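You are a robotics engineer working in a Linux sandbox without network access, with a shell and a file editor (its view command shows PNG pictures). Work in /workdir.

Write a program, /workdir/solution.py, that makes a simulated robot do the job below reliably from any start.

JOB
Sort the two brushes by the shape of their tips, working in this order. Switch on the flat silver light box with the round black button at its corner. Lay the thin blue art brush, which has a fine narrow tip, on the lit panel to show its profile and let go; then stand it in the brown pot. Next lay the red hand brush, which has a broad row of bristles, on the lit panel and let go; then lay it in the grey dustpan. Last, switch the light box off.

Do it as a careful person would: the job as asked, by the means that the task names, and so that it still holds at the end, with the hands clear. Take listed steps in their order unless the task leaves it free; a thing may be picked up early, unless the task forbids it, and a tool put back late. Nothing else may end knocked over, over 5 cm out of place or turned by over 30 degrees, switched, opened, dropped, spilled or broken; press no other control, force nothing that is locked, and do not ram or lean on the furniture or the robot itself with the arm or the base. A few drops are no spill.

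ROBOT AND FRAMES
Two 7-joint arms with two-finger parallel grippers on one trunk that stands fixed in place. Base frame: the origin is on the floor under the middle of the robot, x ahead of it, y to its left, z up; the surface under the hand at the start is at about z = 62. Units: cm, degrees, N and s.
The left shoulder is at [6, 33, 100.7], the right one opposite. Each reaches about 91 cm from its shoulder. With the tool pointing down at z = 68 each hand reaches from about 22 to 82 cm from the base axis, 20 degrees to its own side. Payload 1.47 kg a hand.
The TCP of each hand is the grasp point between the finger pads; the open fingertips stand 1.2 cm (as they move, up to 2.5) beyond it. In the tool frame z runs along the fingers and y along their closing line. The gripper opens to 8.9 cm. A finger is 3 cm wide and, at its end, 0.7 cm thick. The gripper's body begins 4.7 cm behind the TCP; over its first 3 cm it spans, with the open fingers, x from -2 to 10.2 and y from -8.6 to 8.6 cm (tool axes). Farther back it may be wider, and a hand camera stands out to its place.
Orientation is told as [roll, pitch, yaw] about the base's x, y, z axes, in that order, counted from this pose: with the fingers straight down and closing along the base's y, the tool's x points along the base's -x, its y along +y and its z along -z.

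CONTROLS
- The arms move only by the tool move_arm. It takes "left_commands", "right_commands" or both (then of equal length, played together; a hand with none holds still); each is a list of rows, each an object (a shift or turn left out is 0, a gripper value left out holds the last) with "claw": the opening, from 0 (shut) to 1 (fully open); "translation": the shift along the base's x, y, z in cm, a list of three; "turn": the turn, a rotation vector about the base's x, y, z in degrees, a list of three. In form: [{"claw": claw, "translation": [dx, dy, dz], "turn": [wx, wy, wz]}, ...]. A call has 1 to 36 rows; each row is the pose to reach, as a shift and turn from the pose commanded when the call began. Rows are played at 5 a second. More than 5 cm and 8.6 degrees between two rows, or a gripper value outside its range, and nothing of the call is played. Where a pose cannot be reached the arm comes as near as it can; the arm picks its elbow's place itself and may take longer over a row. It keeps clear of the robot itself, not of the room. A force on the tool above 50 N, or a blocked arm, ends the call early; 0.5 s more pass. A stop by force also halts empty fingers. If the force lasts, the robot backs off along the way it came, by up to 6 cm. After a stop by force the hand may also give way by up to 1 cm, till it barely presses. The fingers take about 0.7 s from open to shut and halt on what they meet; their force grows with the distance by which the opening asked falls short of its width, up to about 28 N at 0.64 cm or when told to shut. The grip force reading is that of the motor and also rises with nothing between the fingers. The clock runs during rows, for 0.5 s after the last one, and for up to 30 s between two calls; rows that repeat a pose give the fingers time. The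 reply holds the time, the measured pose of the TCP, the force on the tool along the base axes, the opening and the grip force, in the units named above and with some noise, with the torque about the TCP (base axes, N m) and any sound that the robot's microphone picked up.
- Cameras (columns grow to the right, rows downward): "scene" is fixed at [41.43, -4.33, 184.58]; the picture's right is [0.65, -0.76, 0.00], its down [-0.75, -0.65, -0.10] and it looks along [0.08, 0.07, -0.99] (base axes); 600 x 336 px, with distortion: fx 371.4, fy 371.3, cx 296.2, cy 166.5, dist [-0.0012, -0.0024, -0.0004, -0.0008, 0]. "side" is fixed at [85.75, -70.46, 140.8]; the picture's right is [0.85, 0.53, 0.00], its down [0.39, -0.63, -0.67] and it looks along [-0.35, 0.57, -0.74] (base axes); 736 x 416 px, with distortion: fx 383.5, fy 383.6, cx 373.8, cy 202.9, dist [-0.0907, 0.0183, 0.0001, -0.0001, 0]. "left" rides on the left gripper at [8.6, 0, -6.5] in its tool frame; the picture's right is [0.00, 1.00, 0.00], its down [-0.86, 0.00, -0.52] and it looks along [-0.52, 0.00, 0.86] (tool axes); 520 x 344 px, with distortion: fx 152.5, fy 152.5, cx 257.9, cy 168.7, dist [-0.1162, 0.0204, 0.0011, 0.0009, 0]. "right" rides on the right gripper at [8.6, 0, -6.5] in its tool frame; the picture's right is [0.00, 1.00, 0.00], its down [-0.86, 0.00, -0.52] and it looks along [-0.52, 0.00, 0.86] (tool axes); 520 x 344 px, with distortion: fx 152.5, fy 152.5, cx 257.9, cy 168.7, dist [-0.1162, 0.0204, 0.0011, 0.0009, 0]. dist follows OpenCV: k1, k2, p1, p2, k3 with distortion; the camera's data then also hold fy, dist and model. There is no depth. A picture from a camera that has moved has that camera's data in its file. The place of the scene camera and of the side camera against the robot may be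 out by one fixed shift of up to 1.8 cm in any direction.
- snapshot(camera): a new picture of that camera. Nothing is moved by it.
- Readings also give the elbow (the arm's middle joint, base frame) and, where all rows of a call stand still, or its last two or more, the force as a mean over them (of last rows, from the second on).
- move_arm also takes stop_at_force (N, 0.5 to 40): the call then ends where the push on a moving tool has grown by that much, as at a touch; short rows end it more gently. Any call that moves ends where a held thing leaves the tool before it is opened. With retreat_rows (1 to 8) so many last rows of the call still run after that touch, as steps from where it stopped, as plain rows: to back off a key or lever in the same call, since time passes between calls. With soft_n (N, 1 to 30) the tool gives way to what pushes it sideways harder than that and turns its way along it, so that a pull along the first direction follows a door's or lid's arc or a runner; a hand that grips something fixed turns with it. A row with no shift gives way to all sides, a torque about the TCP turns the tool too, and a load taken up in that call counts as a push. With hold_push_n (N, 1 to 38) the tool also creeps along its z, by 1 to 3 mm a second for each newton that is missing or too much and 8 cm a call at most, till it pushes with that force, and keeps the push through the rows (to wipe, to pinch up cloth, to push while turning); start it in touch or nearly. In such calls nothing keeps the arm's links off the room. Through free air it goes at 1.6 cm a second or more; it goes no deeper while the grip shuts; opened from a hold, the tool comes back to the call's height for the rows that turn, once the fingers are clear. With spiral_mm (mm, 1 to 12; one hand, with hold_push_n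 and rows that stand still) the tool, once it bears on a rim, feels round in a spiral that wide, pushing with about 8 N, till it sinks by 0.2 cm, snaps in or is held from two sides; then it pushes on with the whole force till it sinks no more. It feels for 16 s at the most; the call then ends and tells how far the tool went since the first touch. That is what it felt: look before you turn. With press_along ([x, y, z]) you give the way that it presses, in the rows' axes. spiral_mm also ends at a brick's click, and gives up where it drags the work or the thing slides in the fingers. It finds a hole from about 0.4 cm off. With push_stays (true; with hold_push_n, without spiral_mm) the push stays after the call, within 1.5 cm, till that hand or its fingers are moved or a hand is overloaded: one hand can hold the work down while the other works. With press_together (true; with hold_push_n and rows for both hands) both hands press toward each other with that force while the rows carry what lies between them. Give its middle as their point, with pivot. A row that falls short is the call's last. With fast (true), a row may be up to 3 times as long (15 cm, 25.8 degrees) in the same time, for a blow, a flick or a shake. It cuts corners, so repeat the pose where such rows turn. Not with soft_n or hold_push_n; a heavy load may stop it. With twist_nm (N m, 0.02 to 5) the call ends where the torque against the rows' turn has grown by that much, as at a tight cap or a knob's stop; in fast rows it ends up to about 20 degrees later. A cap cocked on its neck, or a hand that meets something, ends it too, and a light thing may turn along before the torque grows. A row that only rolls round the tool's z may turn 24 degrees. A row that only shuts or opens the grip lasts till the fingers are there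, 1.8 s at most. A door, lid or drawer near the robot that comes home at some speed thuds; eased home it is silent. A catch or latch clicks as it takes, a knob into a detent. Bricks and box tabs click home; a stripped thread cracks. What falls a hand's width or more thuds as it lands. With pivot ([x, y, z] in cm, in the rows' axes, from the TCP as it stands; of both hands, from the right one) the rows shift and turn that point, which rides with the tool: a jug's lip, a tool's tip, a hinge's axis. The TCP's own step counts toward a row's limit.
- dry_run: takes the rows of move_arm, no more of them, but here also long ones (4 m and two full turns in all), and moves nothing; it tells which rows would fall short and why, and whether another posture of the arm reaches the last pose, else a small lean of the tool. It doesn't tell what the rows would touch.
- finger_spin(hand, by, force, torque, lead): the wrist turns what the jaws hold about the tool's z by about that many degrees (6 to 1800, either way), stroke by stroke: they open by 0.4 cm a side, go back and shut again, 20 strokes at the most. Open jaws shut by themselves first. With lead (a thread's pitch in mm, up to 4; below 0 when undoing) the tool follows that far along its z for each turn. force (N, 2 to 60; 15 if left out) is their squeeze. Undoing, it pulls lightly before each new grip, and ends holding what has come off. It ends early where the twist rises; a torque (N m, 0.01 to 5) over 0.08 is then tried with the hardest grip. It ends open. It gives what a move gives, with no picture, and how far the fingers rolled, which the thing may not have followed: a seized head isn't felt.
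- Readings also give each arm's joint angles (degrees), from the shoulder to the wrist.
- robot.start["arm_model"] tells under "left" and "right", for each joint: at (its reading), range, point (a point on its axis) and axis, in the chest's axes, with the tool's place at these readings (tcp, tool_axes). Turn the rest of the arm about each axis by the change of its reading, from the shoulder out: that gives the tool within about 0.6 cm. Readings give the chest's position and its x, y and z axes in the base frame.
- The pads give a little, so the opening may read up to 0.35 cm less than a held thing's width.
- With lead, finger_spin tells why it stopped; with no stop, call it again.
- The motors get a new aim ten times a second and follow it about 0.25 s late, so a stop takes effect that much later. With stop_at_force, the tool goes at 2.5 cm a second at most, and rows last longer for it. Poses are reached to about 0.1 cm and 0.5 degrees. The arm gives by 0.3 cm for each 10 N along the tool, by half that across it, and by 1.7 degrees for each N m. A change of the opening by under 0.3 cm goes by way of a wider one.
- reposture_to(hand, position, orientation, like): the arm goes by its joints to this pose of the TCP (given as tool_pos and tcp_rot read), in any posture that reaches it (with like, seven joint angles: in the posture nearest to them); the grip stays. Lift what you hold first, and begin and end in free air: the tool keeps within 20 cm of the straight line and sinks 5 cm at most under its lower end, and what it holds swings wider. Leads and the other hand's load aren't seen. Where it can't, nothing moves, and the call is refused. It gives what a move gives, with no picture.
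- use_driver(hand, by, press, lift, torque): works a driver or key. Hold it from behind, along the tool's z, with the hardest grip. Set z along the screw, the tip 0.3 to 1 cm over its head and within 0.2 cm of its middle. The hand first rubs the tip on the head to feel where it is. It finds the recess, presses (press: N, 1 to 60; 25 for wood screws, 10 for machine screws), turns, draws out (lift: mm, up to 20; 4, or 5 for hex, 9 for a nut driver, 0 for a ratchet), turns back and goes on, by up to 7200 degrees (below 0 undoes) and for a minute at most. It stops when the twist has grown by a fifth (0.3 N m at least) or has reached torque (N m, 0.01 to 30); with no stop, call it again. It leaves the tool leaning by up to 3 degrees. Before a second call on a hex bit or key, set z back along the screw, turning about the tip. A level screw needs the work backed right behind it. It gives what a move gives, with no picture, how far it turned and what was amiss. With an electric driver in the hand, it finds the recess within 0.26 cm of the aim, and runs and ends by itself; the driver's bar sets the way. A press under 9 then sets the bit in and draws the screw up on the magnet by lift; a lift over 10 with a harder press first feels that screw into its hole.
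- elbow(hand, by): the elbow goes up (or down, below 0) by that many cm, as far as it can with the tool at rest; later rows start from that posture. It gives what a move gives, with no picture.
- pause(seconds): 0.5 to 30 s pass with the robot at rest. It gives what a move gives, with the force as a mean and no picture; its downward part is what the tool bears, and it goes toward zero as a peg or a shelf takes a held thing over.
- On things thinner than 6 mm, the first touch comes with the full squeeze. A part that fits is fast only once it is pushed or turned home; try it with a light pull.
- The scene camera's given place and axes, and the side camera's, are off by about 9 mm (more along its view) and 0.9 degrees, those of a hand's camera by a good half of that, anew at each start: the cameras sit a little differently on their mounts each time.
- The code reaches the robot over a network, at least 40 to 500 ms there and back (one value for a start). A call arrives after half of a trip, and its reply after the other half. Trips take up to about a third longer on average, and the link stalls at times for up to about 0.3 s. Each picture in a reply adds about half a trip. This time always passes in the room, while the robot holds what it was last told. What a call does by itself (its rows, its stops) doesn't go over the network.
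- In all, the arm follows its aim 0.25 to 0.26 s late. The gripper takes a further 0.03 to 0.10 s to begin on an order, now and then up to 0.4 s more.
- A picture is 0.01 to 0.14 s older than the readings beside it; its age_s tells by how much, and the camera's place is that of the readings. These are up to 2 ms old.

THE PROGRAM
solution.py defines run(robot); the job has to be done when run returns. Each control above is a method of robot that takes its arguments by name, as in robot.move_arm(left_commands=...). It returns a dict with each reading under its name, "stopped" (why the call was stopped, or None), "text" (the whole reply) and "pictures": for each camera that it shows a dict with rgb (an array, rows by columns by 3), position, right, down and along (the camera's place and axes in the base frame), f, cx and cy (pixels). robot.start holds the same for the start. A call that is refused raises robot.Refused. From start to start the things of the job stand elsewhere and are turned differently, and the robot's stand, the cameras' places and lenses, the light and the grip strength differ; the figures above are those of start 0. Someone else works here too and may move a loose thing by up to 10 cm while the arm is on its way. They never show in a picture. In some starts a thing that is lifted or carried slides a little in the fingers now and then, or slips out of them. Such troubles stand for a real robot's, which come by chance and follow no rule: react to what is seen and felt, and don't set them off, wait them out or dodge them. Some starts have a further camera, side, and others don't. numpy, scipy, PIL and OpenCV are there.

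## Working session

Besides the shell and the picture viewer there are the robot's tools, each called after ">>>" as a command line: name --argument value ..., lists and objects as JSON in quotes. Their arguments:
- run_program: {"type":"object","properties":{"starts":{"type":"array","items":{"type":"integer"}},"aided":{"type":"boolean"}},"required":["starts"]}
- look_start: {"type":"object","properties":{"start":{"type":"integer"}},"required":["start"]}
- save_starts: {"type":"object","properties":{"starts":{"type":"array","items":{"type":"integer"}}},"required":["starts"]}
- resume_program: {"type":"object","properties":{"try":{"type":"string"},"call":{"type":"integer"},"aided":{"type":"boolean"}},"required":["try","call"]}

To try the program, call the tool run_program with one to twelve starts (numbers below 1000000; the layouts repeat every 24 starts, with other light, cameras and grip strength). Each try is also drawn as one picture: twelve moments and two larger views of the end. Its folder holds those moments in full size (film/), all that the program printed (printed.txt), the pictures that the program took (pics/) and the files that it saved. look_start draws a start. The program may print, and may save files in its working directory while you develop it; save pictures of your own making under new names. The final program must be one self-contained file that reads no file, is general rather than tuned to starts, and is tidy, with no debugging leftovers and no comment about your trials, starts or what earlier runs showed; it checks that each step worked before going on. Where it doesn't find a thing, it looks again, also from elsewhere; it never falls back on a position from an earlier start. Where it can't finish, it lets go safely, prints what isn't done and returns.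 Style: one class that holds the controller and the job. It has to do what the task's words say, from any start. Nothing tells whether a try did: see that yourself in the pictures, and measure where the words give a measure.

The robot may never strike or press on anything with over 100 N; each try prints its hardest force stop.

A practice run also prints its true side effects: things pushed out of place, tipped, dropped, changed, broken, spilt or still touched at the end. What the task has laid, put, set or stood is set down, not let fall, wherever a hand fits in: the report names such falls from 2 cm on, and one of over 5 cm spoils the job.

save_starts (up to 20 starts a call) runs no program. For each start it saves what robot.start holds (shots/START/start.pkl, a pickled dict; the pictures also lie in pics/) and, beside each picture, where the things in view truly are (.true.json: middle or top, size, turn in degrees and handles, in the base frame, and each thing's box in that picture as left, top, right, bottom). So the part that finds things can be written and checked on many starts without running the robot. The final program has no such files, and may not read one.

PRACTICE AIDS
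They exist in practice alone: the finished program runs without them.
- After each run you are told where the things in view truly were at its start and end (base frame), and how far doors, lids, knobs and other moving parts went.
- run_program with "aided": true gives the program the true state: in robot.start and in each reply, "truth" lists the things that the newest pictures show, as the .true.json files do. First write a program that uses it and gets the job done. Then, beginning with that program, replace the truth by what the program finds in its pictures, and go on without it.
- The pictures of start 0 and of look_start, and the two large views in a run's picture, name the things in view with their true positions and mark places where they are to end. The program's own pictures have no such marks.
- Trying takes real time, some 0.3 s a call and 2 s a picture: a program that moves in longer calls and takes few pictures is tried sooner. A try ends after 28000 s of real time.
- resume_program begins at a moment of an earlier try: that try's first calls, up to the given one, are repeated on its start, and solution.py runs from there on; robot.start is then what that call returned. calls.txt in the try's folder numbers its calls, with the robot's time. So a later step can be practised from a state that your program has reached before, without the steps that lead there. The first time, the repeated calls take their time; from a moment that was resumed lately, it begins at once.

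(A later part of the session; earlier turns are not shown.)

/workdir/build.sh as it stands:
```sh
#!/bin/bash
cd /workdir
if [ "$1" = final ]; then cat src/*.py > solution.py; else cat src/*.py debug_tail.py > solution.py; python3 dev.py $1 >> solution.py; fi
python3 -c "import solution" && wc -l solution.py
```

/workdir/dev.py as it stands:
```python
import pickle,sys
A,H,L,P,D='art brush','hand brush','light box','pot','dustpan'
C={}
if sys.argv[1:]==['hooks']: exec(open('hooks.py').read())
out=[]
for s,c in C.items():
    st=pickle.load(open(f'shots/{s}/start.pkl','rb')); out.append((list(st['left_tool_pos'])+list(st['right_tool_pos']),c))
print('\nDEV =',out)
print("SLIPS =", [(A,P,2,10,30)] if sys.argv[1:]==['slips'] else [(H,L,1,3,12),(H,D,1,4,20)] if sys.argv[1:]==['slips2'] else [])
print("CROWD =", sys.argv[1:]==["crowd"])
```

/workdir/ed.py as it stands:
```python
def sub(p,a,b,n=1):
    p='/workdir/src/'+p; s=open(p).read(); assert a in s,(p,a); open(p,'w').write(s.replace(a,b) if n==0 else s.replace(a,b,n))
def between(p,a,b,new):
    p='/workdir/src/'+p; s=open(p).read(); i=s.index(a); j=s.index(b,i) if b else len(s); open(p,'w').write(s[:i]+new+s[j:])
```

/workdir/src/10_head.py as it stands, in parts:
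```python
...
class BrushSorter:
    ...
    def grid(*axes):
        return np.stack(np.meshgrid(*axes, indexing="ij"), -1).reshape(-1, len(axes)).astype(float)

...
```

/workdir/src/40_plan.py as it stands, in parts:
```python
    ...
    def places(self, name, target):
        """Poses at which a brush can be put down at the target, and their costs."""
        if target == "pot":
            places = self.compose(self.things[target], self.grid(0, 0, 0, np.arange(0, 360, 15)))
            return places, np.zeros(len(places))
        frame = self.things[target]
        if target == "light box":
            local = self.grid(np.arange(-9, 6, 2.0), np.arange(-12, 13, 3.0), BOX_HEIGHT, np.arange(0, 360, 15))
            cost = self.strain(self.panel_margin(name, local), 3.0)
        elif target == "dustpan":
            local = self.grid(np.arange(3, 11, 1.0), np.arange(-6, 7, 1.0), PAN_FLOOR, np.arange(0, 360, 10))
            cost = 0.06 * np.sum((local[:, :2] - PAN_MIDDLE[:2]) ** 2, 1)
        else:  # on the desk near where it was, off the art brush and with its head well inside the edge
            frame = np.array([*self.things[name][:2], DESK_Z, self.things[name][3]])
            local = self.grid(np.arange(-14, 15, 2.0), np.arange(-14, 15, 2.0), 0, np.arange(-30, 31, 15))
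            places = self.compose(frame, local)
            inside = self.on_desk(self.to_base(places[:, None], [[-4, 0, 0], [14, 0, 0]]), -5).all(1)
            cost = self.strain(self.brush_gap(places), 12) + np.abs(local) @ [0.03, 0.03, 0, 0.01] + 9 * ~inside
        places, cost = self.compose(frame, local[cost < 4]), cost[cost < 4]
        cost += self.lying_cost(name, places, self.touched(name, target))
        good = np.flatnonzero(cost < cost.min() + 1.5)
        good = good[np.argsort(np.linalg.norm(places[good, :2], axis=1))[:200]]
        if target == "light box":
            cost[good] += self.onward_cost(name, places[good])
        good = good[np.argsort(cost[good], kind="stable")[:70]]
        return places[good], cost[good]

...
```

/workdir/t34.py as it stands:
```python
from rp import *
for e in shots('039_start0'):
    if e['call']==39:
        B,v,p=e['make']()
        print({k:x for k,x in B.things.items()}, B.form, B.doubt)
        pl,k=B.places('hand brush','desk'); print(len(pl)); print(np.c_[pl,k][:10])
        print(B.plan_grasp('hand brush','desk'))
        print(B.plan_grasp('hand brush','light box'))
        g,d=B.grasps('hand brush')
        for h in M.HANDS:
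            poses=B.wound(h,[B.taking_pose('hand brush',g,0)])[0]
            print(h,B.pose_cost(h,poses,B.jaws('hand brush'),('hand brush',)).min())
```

View /workdir/v/a.jpg

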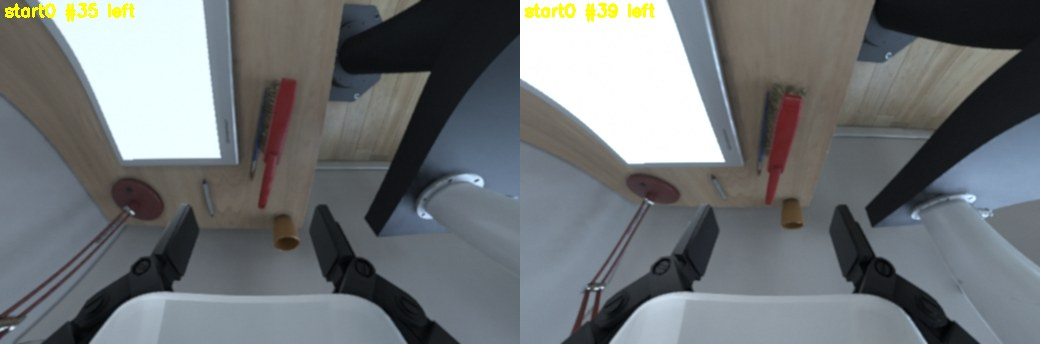

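```bash
cd /workdir && cat > /tmp/e.py <<'EOF'
from ed import *
sub('40_plan.py',"""            local = self.grid(np.arange(-14, 15, 2.0), np.arange(-14, 15, 2.0), 0, np.arange(-30, 31, 15))
""","""            local = self.grid(np.arange(-36, 37, 3.0), np.arange(-14, 15, 2.0), 0, np.arange(-30, 31, 10))
""")
EOF
PYTHONPATH=. python3 /tmp/e.py && time python3 t34.py; cat debug_tail.py | sed -n '1,200p'
```

```text
{'robot': array([0., 0., 0., 0.]), 'light box': array([67.1, 10.5, 62. , -0.1]), 'desk': array([69.5,  6. , 62. , -0. ]), 'pot': array([39. , 51.9, 62. ,  0. ]), 'dustpan': array([ 57.6, -30.6,  62. , 347. ]), 'hand brush': array([ 43.5,  26.6,  62. , 260.3]), 'art brush': array([46.6, 26.1, 62. , 80.6]), 'lamp': array([70.6, 41. , 94.6,  0. ])} {'light box': 'light box', 'pot': 'pot', 'dustpan': 'dustpan', 'hand brush': 'hand brush', 'art brush': 'art brush'} {'light box': np.float64(0.8892888496358704), 'desk': 0.0, 'pot': np.float64(2.0009910232712107), 'dustpan': np.float64(2.2583884573107067), 'hand brush': inf, 'art brush': np.float64(1.0752418046914716)}
44
[[ 41.4  -9.6  62.  290.3   1.9]
 [ 43.4  -9.9  62.  290.3   2. ]
 [ 41.9  -6.6  62.  290.3   2.1]
 [ 45.8  -7.3  62.  250.3   2.1]
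 [ 45.3 -10.2  62.  290.3   2.2]
 [ 41.4  -9.6  62.  280.3   2.2]
 [ 47.8  -7.6  62.  240.3   2.3]
 [ 47.3 -10.6  62.  240.3   2.3]
 [ 43.4  -9.9  62.  280.3   2.3]
 [ 43.9  -7.   62.  290.3   2.3]]
(np.float64(3.266531259013152), 'left', array([  3. ,   0. ,   6.2, 180. ,   0. ]), 0)
(np.float64(3.6495020153265805), 'left', array([  3. ,   0. ,   6.2, 180. ,   0. ]), 0)
left 0.005346127025897646
right 0.011718463103219072


# ---- development wrapper
import time as _time, traceback as _tb
np.set_printoptions(precision=1, suppress=True, linewidth=200)
_NAMES = {"art brush": "art brush", "hand brush": "hand brush", "pot": "brush water pot", "dustpan": "dustpan", "light box": "light box"}
class _Spy:
    def __init__(s, robot):
        s._r = robot; s.start = robot.start; s.Refused = robot.Refused; s.n = 0; s._t = 0; s.T = {}; s.note(robot.start)
    def note(s, rep):
        t = rep.get("truth") or []
        s.fresh = {x["name"] for x in t}
        for x in t: s.T[x["name"]] = x
    def __getattr__(s, k):
        f = getattr(s._r, k)
        def g(**a):
            s.n += 1
            try: rep = f(**a)
            except s.Refused as e:
                print(f"#{s.n} {k} REFUSED {str(e)[:200]}"); raise
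            if k == "snapshot":
                s.note(rep); print(f"#{s.n} snap {a['camera']}")
            else:
                h = a.get("hand") or ("left" if "left_commands" in a else "right")
                heard = [l for l in rep["text"].splitlines() if "heard" in l]
                if k == "move_arm" and not rep["stopped"] and rep["time_s"] - getattr(s, "_t", 0) < 0.2 * len(a[h + "_commands"]): print("EARLY", len(a[h + "_commands"]), [l for l in rep["text"].splitlines() if "reach" in l or "row" in l])
                s._t = rep["time_s"]
                print(f"#{s.n} {k[:4]} {h[0]} t{rep['time_s']:.0f} p{rep[h+'_tool_pos']} r{rep[h+'_tcp_rot']} F{rep[h+'_ft_force']} w{rep[h+'_width']} q{np.round(rep[h+'_joint angles']).astype(int).tolist()}", (rep["stopped"] or "")[:110], *heard)
            return rep
        return g
def _wrap(name, show):
    f = getattr(BrushSorter, name)
    def g(self, *a, **k):
        t = _time.process_time(); r = f(self, *a, **k); show(self, a, r, _time.process_time() - t); return r
    setattr(BrushSorter, name, g)
def _noticed(self, a, r, t):
    n = a[1]; T = self.robot.T.get(_NAMES[n]); txt = ""
    if r and T and T.get("centre") and _NAMES[n] in self.robot.fresh:
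        p = self.things[n]; txt = f"err {np.array(p[:2]) - T['centre'][:2]} {self.wrap(p[3] - T['yaw'] - 90 * (n == 'light box')) * (n != 'pot'):.0f} tilt {T.get('tilt')}"
    print(f"   {n}: {r} {self.things.get(n)} {self.form.get(n) if self.form.get(n) != n else ''} d{self.doubt.get(n, 99):.1f} sc {self._sc} {txt}"); self._sc = []
def _matched(self, a, r, t):
    if a[1] != "button": self._sc.append((round(r[1], 2), round(r[2], 2)) if r else 0)
BrushSorter._sc = []
_wrap("match", _matched); _wrap("notice", _noticed)
for _n in ("plan_grasp", "plan_ending", "find_lamp", "glow", "between_fingers", "panel_has_moved", "out_of_balance", "set_down", "hindered"):
    _wrap(_n, lambda self, a, r, t, n=_n: print(f"   {n} {[x for x in a if isinstance(x, str)]} -> {r} {self.things.get('lamp') if n == 'find_lamp' else ''} ({t:.1f}s)"))
import copy as _copy, pickle as _pickle, sys as _sys
_LOG = []
def _looked(self, a, r, t):
    _LOG.append(_copy.deepcopy(dict(call=self.robot.n, camera=a[0], why=[_sys._getframe(k).f_code.co_name for k in (3, 4)],
        readings={k: v for k, v in self.readings.items() if k not in ("pictures", "truth", "arm_model")},
        truth={k: v for k, v in self.robot.T.items() if k in self.robot.fresh},
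        state={k: getattr(self, k) for k in ("things", "doubt", "form", "holder", "held", "grasp", "camera_shift", "wood", "solids", "handled")})))
    T = self.robot.T.get(self.held)
    if T and self.held in self.robot.fresh and T.get("centre"):
        tcp, tool = self.measured(self.holder); mid = (np.array([0, 0, 0.5 if self.held == "art brush" else 3.9]) - self.grasp[:3]) @ self.tool_axes(self.grasp)
        print(f"   in hand: off {(np.array(T['centre']) - tcp) @ tool - mid} tilt {T.get('tilt')}")
_wrap("snapshot", _looked)
def _hooks(B, cfg):
    print("DEV", cfg)
    plan, grasps, reach, skews = B.plan_grasp, B.grasps, B.reach, dict(SKEWS)
    def plan_grasp(name, target, *more):
        want = cfg.get(("force", name, target)) if name not in B.handled or target != "light box" and not cfg.get(("once", name)) else None
        if not want: return plan(name, target, *more)
        SKEWS[name] = want[1]
        def g(n):
            G, d = grasps(n); return G, d + 6 * (G[:, 4] != want[0])
        B.grasps = g
        try: r = plan(name, target)
        finally: B.grasps = grasps; SKEWS.update(skews)
        return (0, *r[1:])
    def reach2(hand, goal, opening=None):
        f = _sys._getframe(1)
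        key = ("drop", B.held, f.f_locals.get("target")) if f.f_code.co_name == "bring" else None
        if key in cfg:
            share, roll = cfg.pop(key); B.rest(HANDS[hand == "left"])
            corners = np.vstack([B.pose(hand), B.route(hand, goal)]); k = int(share * 4)
            B.glide(hand, np.vstack([corners[1:k + 1], corners[k] + (share * 4 - k) * (corners[k + 1] - corners[k])]))
            t = B.heading(B.pose(hand)[3]) * roll; n = int(abs(roll) // 8) + 1
            B.robot.move_arm(**{hand + "_commands": [{"turn": (t * (i + 1) / n).tolist()} for i in range(n)]})
            B.robot.move_arm(**{hand + "_commands": [{"claw": 0.9}] * 3})
            B.readings.update(B.robot.move_arm(**{hand + "_commands": [{"turn": (-t * (i + 1) / n).tolist(), "claw": 0} for i in range(n)] + [{"turn": (-t).tolist()}] * 5}))
            B.check_hold()
        reach(hand, goal, opening)
    B.plan_grasp, B.reach = plan_grasp, reach2
    if any(k[0] == "force" for k in cfg): B.lies_badly = lambda name: False
def _slips(B, name, target, count, low, high):
    rng = np.random.default_rng(); S = dict(left=count, rows=None)
    send, pick = B.send, B.pick
    def pick2(n, t):
        S["rows"] = None; pick(n, t)
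        if (n, t) == (name, target) and S["left"]: S["rows"] = int(rng.integers(low, high))
    def send2(hand, poses, opening=None, **o):
        if S["rows"] is None or B.held != name or hand != B.holder: return send(hand, poses, opening, **o)
        k = S["rows"]
        if k >= len(poses) and not o:
            S["rows"] -= len(poses); return send(hand, poses, opening, **o)
        if o: S["rows"] = None; return send(hand, poses, opening, **o)
        S["rows"] = None; S["left"] -= 1
        P = np.vstack([poses, poses[-1:], poses[-1:]])[:k + 3]; tcp, tool = B.aim[hand]
        turns = Rotation.from_matrix(B.tool_axes(P) @ tool.T).as_rotvec(degrees=True)
        rows = [{"translation": (p[:3] - tcp).tolist(), "turn": t.tolist()} for p, t in zip(P, turns)]
        for r in rows[k:]: r["claw"] = (WIDTH[B.form[name]] + 1.2) / FULL_OPENING
        B.readings.update(B.robot.move_arm(**{hand + "_commands": rows + rows[-1:] * 2}))
        B.aim[hand] = P[-1, :3], B.tool_axes(P[-1]); B.set_jaws(hand, 0)
        print("SLIP at", P[k], "edge", (DESK_HALF + B.to_local(B.things["desk"], P[k, :3])[:2])[0].round(1), "pot", B.things["pot"][:2], "w", B.opening(hand))
        B.check_hold(); raise RuntimeError("caught again")
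    B.send, B.pick = send2, pick2
def _crowd(B):
    lay, places = B.lay, B.places; S = dict(done=False); rng = np.random.default_rng()
    def lay2(name, target):
        if not S["done"]:
            S["done"] = True; B.search("art brush"); A, H = B.things["art brush"], B.things["hand brush"]
            P = B.compose(A, B.grid(np.arange(-14, 15, 1.), np.arange(-8, 8.1, 0.5), 0, np.arange(0, 360, 10)))
            P = P[np.abs(B.wrap(P[:, 3] - H[3])) < 50]
            def gap(xs, half):
                l = B.to_local(A, B.to_base(P[:, None], B.grid(xs, 0, 0))); return np.hypot(np.maximum(np.abs(l[..., 0]) - half, 0), l[..., 1]).min(1)
            head, handle = np.arange(0, 13.1, 1.), np.arange(-13, -1, 1.)
            ok = (gap(head, 11.3) > 3.4) & ((gap(head, 2) < 4.5) | (gap(handle, 4) < 3))
            ok &= B.on_desk(B.to_base(P[:, None], [[-4, 0, 0], [14, 0, 0]]), -3.5).all(1) & (B.lying_cost("hand brush", P, ("hand brush", "art brush")) < 0.7)
            if ok.any():
                P = P[ok][rng.integers(ok.sum())][None]; print("CROWD", A, P[0], B.to_local(A, P[0, :3]))
                B.places = lambda n, t: (P, np.zeros(1)) if t == "desk" else places(n, t)
                try: B.make_room()
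                finally: B.places = places
                B.handled.discard("hand brush"); print("CROWDED gap", B.brush_gap(B.things["hand brush"]).round(1))
                B.doubt["art brush"] = np.inf
        lay(name, target)
    B.lay = lay2
def run(robot):
    B = BrushSorter(_Spy(robot))
    if CROWD: _crowd(B)
    for a in SLIPS: _slips(B, *a)
    for key, cfg in DEV:
        if np.abs(np.array(robot.start["left_tool_pos"] + robot.start["right_tool_pos"]) - key).max() < 0.5: _hooks(B, cfg)
    try: B.run()
    except Exception: _tb.print_exc()
    _pickle.dump(dict(log=_LOG, start={k: v for k, v in robot.start.items() if k != "pictures"}), open("record.pkl", "wb"))
    print("\n".join(["."] * 3 + [" " * 2600]))
real	0m4.286s
user	0m4.022s
sys	0m0.199s
```

```bash
cd /workdir && cat src/30_vision.py
```

```text
    # ------------------------------------------------------------------ cameras

    @staticmethod
    def distort(view, x, y):
        k1, k2, p1, p2, k3 = view["dist"]
        square = x * x + y * y
        gain = 1 + square * (k1 + square * (k2 + square * k3))
        return (x * gain + 2 * p1 * x * y + p2 * (square + 2 * x * x),
                y * gain + 2 * p2 * x * y + p1 * (square + 2 * y * y))

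    def project(self, view, points):
        """Columns and rows of base-frame points; those behind the lens fall outside the picture."""
        seen = (points - view["origin"]).astype(np.float32) @ view["axes"].T.astype(np.float32)
        depth = np.maximum(seen[..., 2], 1e-3)
        x, y = np.clip(seen[..., 0] / depth, -3, 3), np.clip(seen[..., 1] / depth, -3, 3)
        x, y = self.distort(view, x, y)
        return x * view["f"][0] + view["centre"][0], y * view["f"][1] + view["centre"][1]

    def unproject(self, view, pixels):
        """Unit rays of pixels, in the camera's axes."""
        goal = (pixels - view["centre"]) / view["f"]
        plain = goal.copy()
        for _ in range(40):
            plain += 0.5 * (goal - np.stack(self.distort(view, plain[..., 0], plain[..., 1]), -1))
        rays = np.concatenate([plain, np.ones_like(plain[..., :1])], -1)
        return rays / np.linalg.norm(rays, axis=-1, keepdims=True)

    def lens(self, camera, picture):
        """The place, axes and optics of the camera that took a picture."""
        axes = np.array([picture["right"], picture["down"], picture["along"]], float)
        axes /= np.linalg.norm(axes, axis=1, keepdims=True)
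        return {"camera": camera, "axes": axes,
                "origin": np.array(picture["position"]) + self.camera_shift.get(camera, np.zeros(3)) @ axes,
                "f": (float(picture["f"]), float(picture.get("fy", picture["f"]))),
                "centre": (float(picture["cx"]), float(picture["cy"])),
                "dist": [float(k) for k in picture.get("dist", np.zeros(5))]}

    def snapshot(self, camera):
        return self.robot.snapshot(camera=camera)["pictures"][camera]

    def look(self, camera):
        return self.make_view(camera, self.snapshot(camera))

    def calibrate(self, hand, pictures):
        """Correct a hand camera's place by where it sees the open fingertips."""
        levels = [picture["rgb"].max(2).astype(np.float32) for picture in pictures]
        levels = [level / max(np.percentile(level[200:280, 140:380], 10), 1) for level in levels]
        for level in [np.max(levels, 0)] + levels:
            dark = cv2.morphologyEx((level[175:] < 1.55).astype(np.uint8), cv2.MORPH_OPEN, np.ones((3, 3)))
            labels = cv2.connectedComponents(dark)[1]
            tips = []
            for first, last in ((150, 230), (285, 365)):
                counts = np.bincount(labels[60:90, first:last].ravel(), minlength=2)
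                rows, columns = np.nonzero(labels[:, first:last] == counts[1:].argmax() + 1)
                if len(rows):
                    tips.append([first + columns[rows < rows.min() + 5].mean(), 175 + rows.min()])
            if len(tips) < 2 or abs(tips[0][1] - tips[1][1]) > 3 or tips[0][1] < 180:
                continue
            view = self.lens(hand, pictures[-1])
            tcp, tool = self.measured(hand)
            rays = self.unproject(view, np.array(tips)) @ view["axes"]
            across = np.eye(3) - rays[:, :, None] * rays[:, None]
            ends = tcp + FINGERTIPS @ tool.T
            shift = np.linalg.solve(across.sum(0), np.einsum("nij,nj->i", across, ends)) - view["origin"]
            if np.linalg.norm(shift) < 2.5:
                self.camera_shift[hand] += view["axes"] @ shift
                return

    def unhidden(self, view, rays):
        """Which rays pass the arms and what they hold."""
        clear = np.ones(rays.shape[:2], bool)
        for hand in HANDS:
            balls = self.present_balls(hand)
            own = hand == view["camera"]
            for *middle, radius in balls[len(LINK_BALLS):-3] if own else balls:
                offset = middle - view["origin"]
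                room = offset @ offset - (radius + (0.2 if own else 1.0)) ** 2
                if room > 0:
                    clear &= rays @ offset < np.sqrt(room)
        return clear

    def wood_tone(self, camera, tones, on_desk):
        """The desk's log colour, against which all colours are judged whatever the light."""
        if camera not in self.wood:
            bright = tones[tones[..., 1] > np.percentile(tones[..., 1], 40)]
            warmth = bright[:, 0] - bright[:, 2]
            grey = np.median(bright[warmth < np.percentile(warmth, 40)], 0)
            self.wood[camera] = grey - grey[1] + WOOD_TONE
        for slack in (0.06, 0.04):
            change = tones - self.wood[camera]
            alike = on_desk & (np.abs(np.diff(change)) < slack).all(-1) & (np.abs(change[..., 1]) < 0.7)
            if alike.sum() > 200:
                self.wood[camera] = np.median(tones[alike], 0)
        return self.wood[camera]

    def panel_level(self, levels, places):
        """How bright the lit panel comes out in a picture with these levels at these places of the desk."""
        levels = levels[self.ground(places) > DESK_Z] if self.shining else []
        level = np.percentile(levels, 80) if len(levels) > 50 else 0
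        return level if 165 < level < 245 else 245

    def make_view(self, camera, picture):
        """A picture with its lens and, for each colour, a map from -1 (no) over 0 (hidden) to 1."""
        view = self.lens(camera, picture)
        rgb = picture["rgb"]
        height, width = rgb.shape[:2]
        if camera not in self.rays:
            pixels = np.stack(np.meshgrid(np.arange(1.0, width, 3), np.arange(1.0, height, 3)), -1)
            self.rays[camera] = self.unproject(view, pixels)
        rays = self.rays[camera] @ view["axes"]
        clear = self.unhidden(view, rays)
        ground = view["origin"] + rays * (view["origin"][2] - DESK_Z) / np.maximum(-rays[..., 2:], 1e-3)
        tone = np.log(cv2.GaussianBlur(rgb.astype(np.float32), (0, 0), 0.6) + 3)
        tone -= self.wood_tone(camera, tone[1::3, 1::3], clear & self.on_desk(ground, 0)).astype(np.float32)
        light = tone.mean(2)
        red_green, green_blue = tone[..., 0] - tone[..., 1], tone[..., 1] - tone[..., 2]
        warmth = red_green + green_blue
        ramp = self.ramp
        level = rgb.astype(np.float32).mean(2)
        bright = level / self.panel_level(level[1::3, 1::3][clear], ground[clear])
        around = cv2.morphologyEx(bright, cv2.MORPH_CLOSE, np.ones((13, 13)))
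        white = ramp(bright, 0.82, 0.9)
        streak = ramp(around - bright, 0.03, 0.2) * ramp(around, 0.84, 0.9)  # a thin shadow on the lit panel
        glare = ramp(cv2.blur(white, (45, 45)), 0.0, 0.4)  # which washes colours out
        red = ramp((red_green - np.maximum(green_blue, 0)) * (1 + glare), 0.18, 0.45)
        olive = ramp((green_blue - red_green) * (1 + glare), 0.03, 0.13) * ramp(-red_green, -0.14, -0.08)
        neutral = np.maximum(ramp(-warmth, 0.10, 0.28), white)
        colours = {
            "wood": ramp(-np.abs(warmth), -0.28, -0.10) * ramp(-red_green, -0.25, -0.12) * ramp(light, -0.7, -0.4),
            "warm": ramp(warmth, -0.25, 0.0),
            "silver": neutral * ramp(light, -0.35, -0.1),
            "grey": neutral * ramp(-light, -0.3, -0.1) * ramp(light, -1.0, -0.6),
            "black": ramp(-light, 0.45, 0.95) * ramp(-red_green, -0.3, -0.1),
            "dark": ramp(-light, -0.05, 0.65),
            "red": red,
            "maroon": ramp(red_green, 0.05, 0.2) * ramp(-green_blue, 0.0, 0.1),
            "brown": ramp(green_blue, 0.05, 0.2) * ramp(red_green, -0.02, 0.08),
            "bristly": ramp(cv2.blur(np.maximum(olive, streak * (1 - red)), (5, 5)), 0.05, 0.45),
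            "cool": np.maximum(ramp(-warmth, 0.0, 0.8) * (1 - white), streak),
            "blue": np.maximum(ramp(-green_blue, 0.22, 0.42) * ramp(-warmth, 0.3, 0.5), streak),
            "white": white,
        }
        seen = np.kron(clear, np.ones((3, 3), np.float32))
        seen = cv2.copyMakeBorder(seen, 0, 3, 0, 3, cv2.BORDER_REPLICATE)[:height, :width]
        view["maps"] = {name: (2 * value - 1).astype(np.float32) * seen for name, value in colours.items()}
        view["maps"].update(seen=np.ascontiguousarray(seen), tone=tone, level=level)
        return view

    def sample(self, view, points, *names):
        """The named maps' values where base-frame points appear."""
        columns, rows = self.project(view, points)
        count = columns.size
        block = [np.resize(axis.astype(np.float32), (count // 1024 + 1, 1024)) for axis in (columns, rows)]
        values = [cv2.remap(view["maps"][name], *block, cv2.INTER_LINEAR) for name in names]
        values = [v.reshape(-1, *v.shape[2:])[:count].reshape(columns.shape + v.shape[2:]) for v in values]
        return values[0] if len(names) == 1 else values

    # ------------------------------------------------------------------ finding things

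    def make_shapes(self):
        """For each form of a thing: the least score, search steps (cm, degrees), turn of symmetry, and parts.

        A part is (colour, weight, points); a weight below 0 says that the colour is absent there.
        """
        grid, span = self.grid, np.linspace

        def ring(radius, z, count=16):
            return radius * self.heading(np.arange(count) * 360 / count) + [0, 0, z]

        def frame(x, y, z):
            return np.vstack([grid([-x, x], span(-y, y, 14), z), grid(span(-x, x, 11), [-y, y], z)])

        def ends(reach):
            return np.vstack([grid(reach, 0, 5.2), grid(np.negative(reach), 0, 7.0)])

        shaft = span(-7.5, 7.5, 14)
        head, handle = span(-0.5, 13.4, 10), span(-13.4, -2.5, 8)
        leaning = span([3.0, 0, 8.8], [6.6, 0, 13.6], 8)  # the shaft above the pot's rim
        beside = np.vstack([leaning + step for step in ([0, 1, 0], [0, -1, 0], [0.8, 0, -0.6], [-0.8, 0, 0.6])])
        shapes = {
            "light box": (0.5, 2.0, 6, 180, [
                ("silver", 3, np.vstack([frame(15.3, 20.3, 2.2), frame(8, 12, 2.2)[::3]])),
                ("wood", 1, frame(17.8, 22.8, 1.0)), ("silver", -2, frame(17.0, 22.0, 1.5))]),
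            "lit panel": (0.5, 1.5, 6, 180, [
                ("white", 1, np.vstack([frame(*PANEL_HALF - inset, BOX_HEIGHT) for inset in (0.8, 3)])),
                ("white", -1, frame(*PANEL_HALF + 0.8, BOX_HEIGHT))]),
            "button": (0.35, 0.3, 360, 360, [
                ("dark", 1, np.vstack([ring(0.55, 0, 8), ring(0.25, 0, 4)])), ("dark", -1, ring(1.3, 0))]),
            "art brush": (0.22, 0.4, 3, 180, [
                ("cool", 3, grid(shaft, 0, ART_RADIUS)), ("blue", 2, grid(shaft, 0, ART_RADIUS)),
                ("cool", -3, grid(shaft, [-1.0, 1.0], ART_RADIUS)),
                ("blue", -0.5, grid([-9.2, -8.6, 8.6, 9.2], 0, ART_RADIUS))]),
            "standing brush": (0.45, 0.5, 5, 360, [("blue", 1, leaning), ("blue", -0.5, beside)]),
            "hand brush": (0.55, 0.8, 5, 360, [
                ("red", 3, grid(head, [-1.0, 0, 1.0], 5.6)), ("red", 2, grid(handle, [-0.4, 0.4], 6.7)),
                ("red", -2, grid(head, [-2.6, 2.6], 5.6)), ("red", -2, grid(handle, [-1.7, 1.7], 6.7)),
                ("red", 1, ends([13.0, 13.4, 13.8])), ("red", -1, ends([14.6, 15.2, 16.0])),
                ("wood", -1, grid(span(1, 11, 6), 0, [2, 3.5]))]),
            "brush on its back": (0.67, 0.8, 5, 360, [
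                ("bristly", 4, grid(span(-0.5, 13.4, 9), [-2.0, 2.0], 5.4)), ("red", 3, grid(handle[1:-2], 0, 1.2)),
                ("bristly", -2, grid([-2.2, -3.0, 15.0, 15.8], [-2.4, 2.4], 6.2)),
                ("red", -1, grid(handle[:-2], [-1.8, 1.8], 1.2)), ("red", -2, grid(head[1:-1], 0, 6.0)),
                ("white", -1, grid(head[1:], [-1.0, 1.0], 2.0))]),
            "pot": (0.4, 0.8, 360, 360, [
                ("brown", 2, np.vstack([ring(2.7, z, 8) for z in (1, 3, 5)])), ("brown", 2, ring(3.2, 8.2)),
                ("brown", -2, ring(4.5, 8.5)), ("brown", -1, ring(4.3, 0.3))]),
            "dustpan": (0.5, 1.2, 5, 360, [
                ("grey", 2, grid([1, 5, 9], span(-9, 9, 5), 0.3)), ("grey", 1, grid(12.2, span(-10, 10, 9), 0.3)),
                ("black", 3, grid([13.7, 16.5], span(-11.3, 11.3, 9), 0.3)),
                ("black", -1, grid(17.9, span(-11, 11, 9), 0)),
                ("black", -1, grid([15.5, 16.7], [-13.0, 13.0], 0)),
                ("grey", 1, grid(span(-15, -6, 6), 0, 5.3)),
                ("grey", -1, grid(span(-15, -9, 4), [-2.5, 2.5], 5.3))]),
        }
        grip = span([-13.2, 4.0, 2.2], [-2.5, 3.35, 2.2], 9)
        parts = [("red", 3, grid(head, 2.3, 3.4)), ("red", 2, grip), ("bristly", 3, grid(head, [-1.6, 0.4], 3.0)),
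                 ("red", -2, grid(head, 0.8, 3.4)), ("red", -1, grid(head[2:], 4.2, 1.0)),
                 ("red", -2, np.vstack([grip + [0, 1.6, 0], grip - [0, 1.6, 0]])),
                 ("red", 1, np.array([[13.2, 2.3, 3.4], [-13.5, 4.0, 1.8]])),
                 ("red", -1, np.array([[15.1, 2.3, 2.0], [-15.0, 4.0, 1.8]]))]
        for form, back in ON_SIDE.items():
            shapes[form] = (0.5, 0.8, 5, 360, [(*part[:2], part[2] * [1, back, 1]) for part in parts])
        return shapes

    def agreement(self, view, parts, poses):
        """How well a thing at these poses explains the picture (-1 to 1), and the share in sight."""
        total = sum(abs(weight) for _, weight, _ in parts)
        score, share = 0.0, 0.0
        for colour, weight, points in parts:
            value, seen = self.sample(view, self.to_base(poses[:, None], points), colour, "seen")
            score = score + weight * value.mean(1) / total
            share = share + abs(weight) * seen.mean(1) / total
        return score, share

    def match(self, view, form, middle, radius, least_share=0.5):
        """The pose within a radius that best explains the picture: (pose, score, share in sight), or None."""
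        least_score, step, turn, symmetry, parts = self.shapes[form]
        offsets = self.grid(*[np.arange(-radius, radius + step / 2, step)] * 2, 0)
        places = middle[:3] + offsets[np.linalg.norm(offsets, axis=1) <= radius + step]
        places = places[self.on_desk(places, 3.0)]
        if not len(places):
            return None
        if form != "button":
            places[:, 2] = DESK_Z if form in FORMS["light box"] else self.ground(places)
        colour, _, points = parts[0]
        promise = self.sample(view, places + [0, 0, points[:, 2].mean()], colour)
        places = places[np.argsort(-promise)[:1000]]
        yaws = np.arange(0, symmetry, turn)
        poses = np.column_stack([np.repeat(places, len(yaws), 0), np.tile(yaws, len(places))])
        if form in FORMS["hand brush"] and "hand brush" in self.handled:
            poses[:, 2] = np.maximum(*[self.ground(self.to_base(poses, [x, 0, 0])) for x in (HAND_BALANCE, 12)])
        sparse = [(colour, weight, points[::1 + len(points) // 20]) for colour, weight, points in parts]
        scores = self.agreement(view, sparse, poses)[0]
        around = np.arange(-2, 3) / 2
        nudges = self.grid(around * step, around * step, 0, around * turn if turn < 360 else 0)
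        found = []
        for _ in range(4):
            pose = poses[scores.argmax()]
            alike = np.abs(self.wrap(poses[:, 3] - pose[3])) < 20
            scores[alike & (np.linalg.norm(poses[:, :2] - pose[:2], axis=1) < 4 * step)] = -1
            for scale in (1.5, 1.0, 0.5, 0.3):
                trials = pose + nudges * scale
                value = self.agreement(view, parts, trials)[0]
                weight = np.exp((value - value.max()) / 0.004)
                pose = weight @ trials / weight.sum()
            score, share = self.agreement(view, parts, pose[None])
            found.append((pose, float(score[0]), float(share[0])))
        pose, score, share = max(found, key=lambda hit: hit[1])
        if share < least_share or score < share * (least_score + 0.3 * (1 - share)):
            return None
        return pose, score, share

    def fit_desk(self, views):
        """The desk's pose, square to the light box, from its back and side edges."""
        def edges(x, y):
            return np.vstack([self.grid(np.linspace(-30, 30, 16), [-y, y], 0),
                              self.grid(x, np.linspace(-44, 44, 23), 0)])

        parts = [("warm", -np.sign(offset), edges(*DESK_HALF + offset)) for offset in (-3, -1, 1, 3)]
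        box = self.things["light box"]
        box = box + [0, 0, 0, 180 * (self.heading(box[3]) @ box[:3] < 0)]
        poses = self.compose(box, self.grid(np.arange(-18, 19), np.arange(-27, 28), 0, 0))
        return poses[sum(self.agreement(view, parts, poses)[0] for view in views).argmax()]

    def on_desk(self, places, beyond):
        if "desk" not in self.things:
            return (places[..., 0] > 12) & (np.hypot(places[..., 0], places[..., 1]) < 110)
        return (np.abs(self.to_local(self.things["desk"], places)[..., :2]) < DESK_HALF + beyond).all(-1)

    def ground(self, places):
        """The height of the desk or the light box under these places."""
        on_box = (np.abs(self.to_local(self.things["light box"], places)[..., :2]) < BOX_HALF).all(-1)
        return DESK_Z + BOX_HEIGHT * on_box

    def face_box(self, view, pose):
        """Turn a light box's outline so that its button is at the right corner."""
        if "light box" in self.things:
            return pose + [0, 0, 0, 180 * (abs(self.wrap(pose[3] - self.things["light box"][3])) > 90)]
        best, faced = 0, None
        for turned in (pose, pose + [0, 0, 0, 180]):
            hit = self.match(view, "button", self.to_base(turned, BUTTON), 2.0)
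            if hit and hit[1] > best:
                best, faced = hit[1], turned
        return faced

    def art_brush_fits(self, view, shaft):
        """Poses of the art brush on the line of its shaft, and how well each fits the colours along it."""
        along = np.arange(-20, 20, 0.2)
        strip = self.to_base(shaft, self.grid(along, np.linspace(-1.4, 1.4, 15), ART_RADIUS))
        tone, seen = self.sample(view, strip.reshape(-1, 15, 3), "tone", "seen")
        left, right = tone[:, :2].mean(1), tone[:, -2:].mean(1)
        plain = (seen.min(1) > 0.9) & (np.abs(left - right).max(1) < 0.35)
        contrast = tone.mean(1) - (left + right) / 2
        measured = np.stack([contrast[:, 2] - contrast[:, 0], -contrast.mean(1)]) * plain
        middles, sides = self.grid(np.arange(-9, 9, 0.1), [1, -1]).T
        places = sides[:, None] * (along - middles[:, None])
        expected = np.stack([np.interp(places, ART_PROFILE[0], row) for row in ART_PROFILE[1:]], 1) * plain
        sizes = np.linalg.norm(expected, axis=2) * np.linalg.norm(measured, axis=1)
        fits = ((expected * measured).sum(2) / np.maximum(sizes, 1e-6)) @ [0.6, 0.4]
        return self.compose(shaft, np.column_stack([middles, 0 * middles, 0 * middles, 90 - 90 * sides])), fits

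    def find_lamp(self, views):
        """Keep clear of the dark red shade over the desk: the space that looks so from every side."""
        points = self.to_base(self.things["desk"], self.grid(
            np.arange(-30, 36, 1.5), np.arange(-48, 55, 1.5), np.arange(20, 52, 1.5)))
        votes = np.array([self.sample(view, points, "maroon") for view in views])
        hull = points[((votes > 0.3).sum(0) >= 2) & (votes > -0.3).all(0)]
        if len(hull) < 40:
            return False
        middle = np.median(hull, 0)
        hull = hull[np.linalg.norm(hull - middle, axis=1) < 13]
        self.things["lamp"] = np.append(hull.mean(0), 0)
        self.solids["lamp"] = (5.0, [(0, 0, 1, 0, 0, 9, 8)])
        return True

    def spot(self, view, name, form, reach, least_share):
        """Look for one form of a thing, within reach of where it was or anywhere: (pose, score, share), or None."""
        if form == "standing brush":
            return self.match(view, form, self.things["pot"], 0.5, least_share)
        middle, radius = (self.things[name], reach) if reach else (np.array([45, 0, DESK_Z]), 95)
        hit = self.match(view, form, middle, radius, least_share)
        if not hit:
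            return None
        pose = hit[0]
        if name == "light box":
            pose = self.face_box(view, pose)
            if form == "lit panel" and pose is not None:
                pose = self.compose(pose, [-PANEL_MIDDLE[0], 0, 0, 0])
        elif form == "art brush":
            poses, fits = self.art_brush_fits(view, pose)
            poses[:, 2] = self.ground(poses[:, :3])
            pose = poses[fits.argmax()] if fits.max() > 0.7 else None
        return None if pose is None else (pose, *hit[1:])

    def notice(self, views, name, reach=None, least_share=0.65, any_form=True):
        """Update a thing's pose from the best of these pictures; tells whether any showed it."""
        found = []
        for view in views:
            for form in FORMS.get(name, [name]) if any_form else [self.form.get(name, name)]:
                hit = self.spot(view, name, form, reach, least_share)
                if hit:
                    pose, score, share = hit
                    distance = np.linalg.norm(pose[:3] - view["origin"])
                    doubt = (0.3 + 0.0006 * distance ** 2 if view["camera"] in HANDS else 4.5) / share ** 3
                    found.append((score - 0.05 * doubt, doubt, form if form in self.solids else name, pose))
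        if not found:
            return False
        _, doubt, form, pose = max(found, key=lambda hit: hit[0])
        known = self.doubt.get(name, np.inf)
        if doubt <= known + 0.3 or not self.near(pose, self.things[name], doubt + known):
            self.things[name], self.form[name], self.doubt[name] = pose, form, doubt
        return True
```

```bash
cd /workdir && ./build.sh crowd && cat fz.sh && sed -n 1,200p fz.py | head -150
```

```text
1579 solution.py
#!/bin/bash
# fz.sh first count level
export OMP_NUM_THREADS=1 OPENBLAS_NUM_THREADS=1; cd /workdir; h=$(($1+$2/2))
python3 fz.py $1 $h $3 > f1.txt 2>&1 & python3 fz.py $h $(($1+$2)) $3 > f2.txt 2>&1; wait
cat f1.txt f2.txt > f.txt; echo "ok $(grep -c '^[0-9]* ok' f.txt) of $(wc -l < f.txt); wall: $(grep -o "wall [-0-9.]*" f.txt | cut -c6- | sort -n | head -20 | tr "\n" " ") swivel: $(grep -o "sw [0-9]*" f.txt | cut -c4- | sort -n | tail -8 | tr "\n" " ")"
grep "FAIL\|\['\|short\|no clear\|no way\|Error\|well within\|wall [-0-3]\.\|still" f.txt | sed 's/  */ /g; s/\.\]/]/g; s/\. / /g; s/art brush/A/g; s/hand brush/H/g' | cut -c1-${W:-300}
# kinematic fuzzing of the whole job: fz.py first last [level]
import sys,time,pickle,copy,io,contextlib,numpy as np
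from rp import M
from scipy.spatial.transform import Rotation
L=pickle.load(open('layouts.pkl','rb'))
import glob,os
if not os.path.exists('starts.pkl'):
    STARTS=[[] for _ in range(24)]; seen=set()
    for f in glob.glob('shots/*/start.pkl')+glob.glob('runs/*/record.pkl'):
        n=int(f.split('/')[1].split('start')[-1])
        if n in seen: continue
        st=pickle.load(open(f,'rb')); st=st.get('start',st); seen.add(n); STARTS[n%24].append({k:v for k,v in st.items() if k not in('pictures','truth')})
    pickle.dump(STARTS,open('starts.pkl','wb'))
STARTS=pickle.load(open('starts.pkl','rb'))
class Rob:
    class Refused(Exception): pass
    def __init__(s,st): s.start=st
    def elbow(s,hand,by):
        B=s.B; q=B.joints(hand); lo,hi=B.arms[hand]['range'].T; z0=None; B.count['elbow']+=1; B.calls+=1
        for _ in range(150):
            tcp,tool,pts,ax=B.chain(hand,q[None]); J=np.concatenate([np.cross(ax[0],tcp[0]-pts[0]),30*ax[0]],1).T
            n=np.linalg.svd(J)[2][-1]; z=pts[0,3,2]; z0=z if z0 is None else z0
            dz=(np.cross(ax[0,:3],pts[0,3]-pts[0,:3])[:,2]*n[:3]).sum()
            if abs(dz)<0.8 or z-z0>by: break
            new=q+np.sign(dz)*n*2
            if (new<lo+5).any() or (new>hi-5).any(): break
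            q=B.follow(hand,new,B.pose(hand)[None,None])[0][0,-1]; B.check(hand,q[None])
        B.readings[hand+'_joint angles']=q; return {}
    def reposture_to(s,hand,position,orientation,like):
        B=s.B; B.count['repo']+=1; B.calls+=1; pose=np.array([*position,orientation[2],-orientation[1]])
        q=B.follow(hand,np.array(like),np.repeat(pose[None,None],4,1))[0][0,-1]
        path=np.linspace(B.joints(hand),q,20); tcp=B.chain(hand,path)[0]; a,b=tcp[0],tcp[-1]
        t=np.clip((tcp-a)@(b-a)/max((b-a)@(b-a),1e-6),0,1); dev=np.linalg.norm(tcp-a-t[:,None]*(b-a),axis=1).max()
        pass
        B.check(hand,path); B.put(hand,q); return {}
class F(M.BrushSorter):
    def __init__(B,seed,level):
        things,st=L[seed%24]; S=STARTS[seed%24]; st=S[seed//24%len(S)]; things=dict(things); things['desk']=M.BrushSorter.compose(things['light box'],[1.2,-2.2,0,0]); B.wall=(99,); r=Rob(st); r.B=B; super().__init__(r); B.rng=np.random.default_rng(seed); B.level=level
        B.T=copy.deepcopy(things); B.TF={n:n for n in M.MOVABLE}; B.lit=False; B.inhand=None; B.log=[]; B.calls=0; B.maxsw=0
        import collections; B.count=collections.Counter(); B.moves=level; B.drops=level>1; B.readings['stopped']=None; B.bad=set()
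    def put(B,h,q):
        tcp,tool,_,_=B.chain(h,q[None]); e=Rotation.from_matrix(tool[0]@M.TOOL_DOWN).as_euler('xyz',degrees=True)
        B.readings.update({h+'_joint angles':q,h+'_tool_pos':tcp[0].tolist(),h+'_tcp_rot':e.tolist()}); B.aim[h]=B.measured(h)
        if tcp[0,2]<80: B.maxsw=max(B.maxsw,abs(q[2]))
    def check(B,h,q):
        lo,hi=B.arms[h]['range'].T
        import traceback; why='<'.join(f.name for f in traceback.extract_stack()[::-1][1:7] if f.name not in('send','glide','persist','run','reach','one'))
        over=np.maximum(lo-q,q-hi).max(0)
        if over.max()>1.5: B.bad.add(f'limit{1+over.argmax()} {h[0]} by {over.max():.0f} {why}@{B.calls}')
        if 'desk' not in B.things: return
        balls=B.arm_balls(h,q,B.hand_balls(B.opening(h)))
        g=(57.5-B.to_local(B.T['desk'],balls[...,:3])[...,1]-balls[...,3]).min(1)
        if g[0]>g.min() and g.min()<B.wall[0]: B.wall=(g.min(),why,q[g.argmin(),:3].round())
        for n in ('robot','lamp','pot','dustpan'):
            if n in B.things and (c:=B.crowding(balls,[m for m in B.things if m!=n])).max()>12:
                k=B.crowding(balls[c.argmax()][:,None],[m for m in B.things if m!=n]).argmax(); B.bad.add(f'hit {n} {h[0]} {c.max():.0f} ball{k} {balls[c.argmax(),k].round()} q{q[c.argmax()].round()} {why}@{B.calls}')
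        o=B.present_balls(M.HANDS[h=='left']); d=np.linalg.norm(balls[:,1:,None,:3]-o[1:,:3],axis=3)-balls[:,1:,None,3]-o[1:,3]
        if d.min()<0: B.bad.add(f'arms@{B.calls} {d.min():.1f} {h[0]} {why} {B.pose(h).round()} {B.pose(M.HANDS[h=="left"]).round()} balls {np.unravel_index(d.argmin(),d.shape)}')
    def send(B,h,poses,opening=None,**o):
        B.calls+=1; drop=B.inhand and B.holder==h and B.drops and not o and B.rng.random()<0.12
        whole=poses
        if drop: poses=poses[:1+B.rng.integers(len(poses))]
        q=B.follow(h,B.joints(h),np.repeat(poses,2,0)[None])[0][0]; B.check(h,q[1::2]); lo,hi=B.arms[h]['range'].T; B.put(h,np.clip(q[-1],lo,hi))
        if opening is not None: B.readings[h+'_width']=opening
        if drop:
            n=B.inhand; form=B.TF[n] if n=='art brush' else B.rng.choice(M.FORMS[n]); p=B.pose(h)
            if B.jolt(n,np.array([p[0],p[1],62,p[3]]),0,6,180,form): B.inhand=None; B.drops=B.rng.random()<0.3; B.readings[h+'_width']=0; B.log.append(f'DROP {B.T[n].round()} {form}')
            elif len(whole)>len(poses): return B.send(h,whole[len(poses):],opening)
        B.check_hold()
        if o and B.moves and B.rng.random()<0.2 and not B.inhand:
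            n=min(('art brush','hand brush'),key=lambda n:np.linalg.norm(B.T[n][:2]-poses[-1,:2]))
            if np.linalg.norm(B.T[n][:2]-poses[-1,:2])<9 and B.jolt(n,B.T[n],5,10,35,B.TF[n]): B.moves-=1; B.log.append(f'MOVE {n[:3]} {B.T[n].round()}')
        if not o and B.moves and B.inhand and B.rng.random()<0.05:
            n=M.HOME[B.inhand]
            if np.linalg.norm(B.T[n][:2]-poses[-1,:2])>18 and B.jolt(n,B.T[n],5,10,35,n): B.moves-=1; B.log.append(f'MOVE {n[:3]} {B.T[n].round()}')
        if o and np.linalg.norm(poses[-1,:2]-B.to_base(B.T['light box'],M.BUTTON)[:2])<1.2 and B.opening(h)<0.2: B.lit=not B.lit
        return 'touch' if o else None
    def jolt(B,name,base,r0,r1,turn,form):
        rng=B.rng; keep=B.things,B.form,B.held; B.things,B.form,B.held={**B.T,'robot':np.zeros(4)},{**B.TF,name:form},None
        try:
            for _ in range(60):
                p=base+[*(rng.uniform(r0,r1)*B.heading(rng.uniform(0,360)))[:2],0,rng.uniform(-turn,turn)]; p[2]=B.ground(p[:3])
                if name in ('pot','dustpan'):
                    pts=B.to_base(p,np.array([[0,0,0]] if name=='pot' else [[-17,0,0],[17,12,0],[17,-12,0],[-4,12,0],[-4,-12,0],[6,12,0]])); balls=np.column_stack([pts+[0,0,1],np.full(len(pts),4 if name=='pot' else 0.5)])
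                    if p[2]>63: continue
                else: balls=B.thing_balls(name); balls[:,:3]=B.to_base(p,balls[:,:3])
                on=p[2]>63
                if not B.on_desk(balls[:,:3],0).all() or on and (B.ground(balls[:,:3])<63).mean()>0.3: continue
                if B.crowding(balls[None],(name,'light box') if on else (name,))[0]<4: B.T[name]=p; B.TF[name]=form; return True
        finally: B.things,B.form,B.held=keep
    def creep(B,h,goal,force):
        goal=np.array(goal,float); goal[2]+=0.6*bool(B.held); return super().creep(h,goal,force)
    def set_jaws(B,h,opening,rows=1):
        B.calls+=1
        if opening==0:
            p=B.pose(h); tip=B.backed_off(p,-2.5)
            for n in ('art brush','hand brush'):
                l=B.to_local(B.T[n],tip[:3])
                if abs(l[1])<3 and abs(l[0])<10 and B.TF[n]!='standing brush':
                    B.inhand=n; opening=M.WIDTH[B.TF[n]]
        elif B.inhand:
            n=B.inhand; B.inhand=None; B.T[n]=B.things[n].copy()
            if n=='art brush' and np.linalg.norm(B.pose(h)[:2]-B.T['pot'][:2])<5: B.T[n]=B.T['pot'].copy(); B.TF[n]='standing brush'
            elif B.T[n][2]>63 and B.lit: B.count['shown '+n]+=1
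        B.readings[h+'_width']=opening
    def snapshot(B,c): B.calls+=1; return c
    def calibrate(B,*a): pass
    def make_view(B,c,p): return {'camera':c,'origin':np.array([41,-4,184.]) if c=='scene' else B.measured(c)[0]+B.measured(c)[1]@[8.6,0,-6.5]}
    def fit_desk(B,v): return B.T['desk']+[B.rng.normal(),B.rng.normal()*1.3-0.5,0,B.rng.normal()*0.6]
    def find_lamp(B,v): B.things['lamp']=B.T['lamp']; B.solids['lamp']=(5.0,[(0,0,1,0,0,9,8)]); return True
    def spot(B,v,name,form,reach,least):
        T=B.T[name]
        if form!=B.TF.get(name,name) or reach and np.linalg.norm(T[:2]-B.things[name][:2])>reach or name==B.inhand: return None
        if v['camera']!='scene' and np.linalg.norm(T[:2]-v['origin'][:2])>45: return None
        return T+B.rng.normal(size=4)*[.25,.25,0,.8],0.9,1.0
    def match(B,v,form,middle,r,least=0.5): return np.append(B.to_base(B.T['light box'],M.BUTTON),0),1,1
    def panel_has_moved(B,v): return False
    def glow(B,v): return 0.8+0.9*B.lit
    def between_fingers(B,h,n): B.calls+=1; return B.near(B.T[n],B.things[n],2.5,10)
    def out_of_balance(B,h): return False
def one(seed,level,verbose=False):
    B=F(seed,level); t=time.time()
    class W:
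        def write(s,x):
            if x.strip() and x!='Setback:': B.log.append(f'#{B.calls} '+x.strip().replace('the ','').replace(' is not between fingers',' gone').replace(' is not in fingers',' lost'))
    with contextlib.redirect_stdout(W()): B.run()
    ok=B.TF['art brush']=='standing brush' and np.linalg.norm(B.T['hand brush'][:2]-B.T['dustpan'][:2])<13 and not B.lit and B.count['shown art brush'] and B.count['shown hand brush'] and not B.inhand
    import itertools
    log=[k+(f' x{n}' if (n:=len(list(g)))>1 else '') for k,g in itertools.groupby(B.log)]
    print(seed,'ok' if ok else 'FAIL',f'wall {B.wall[0]:.1f} {B.wall[1:] if B.wall[0]<4 else ""} calls {B.calls} sw {B.maxsw:.0f} el {B.count["elbow"]} re {B.count["repo"]}/{B.count["refused"]}',sorted(B.bad) or '','; '.join(log[:-1] if ok else log),f'{time.time()-t:.0f}s',flush=True)
    return B
if __name__=='__main__':
    for seed in range(int(sys.argv[1]),int(sys.argv[2])):
        if not os.environ.get('TIGHT') or seed%24 in (2,6,12,14,16,17,18,20): one(seed,int(sys.argv[3]))
```

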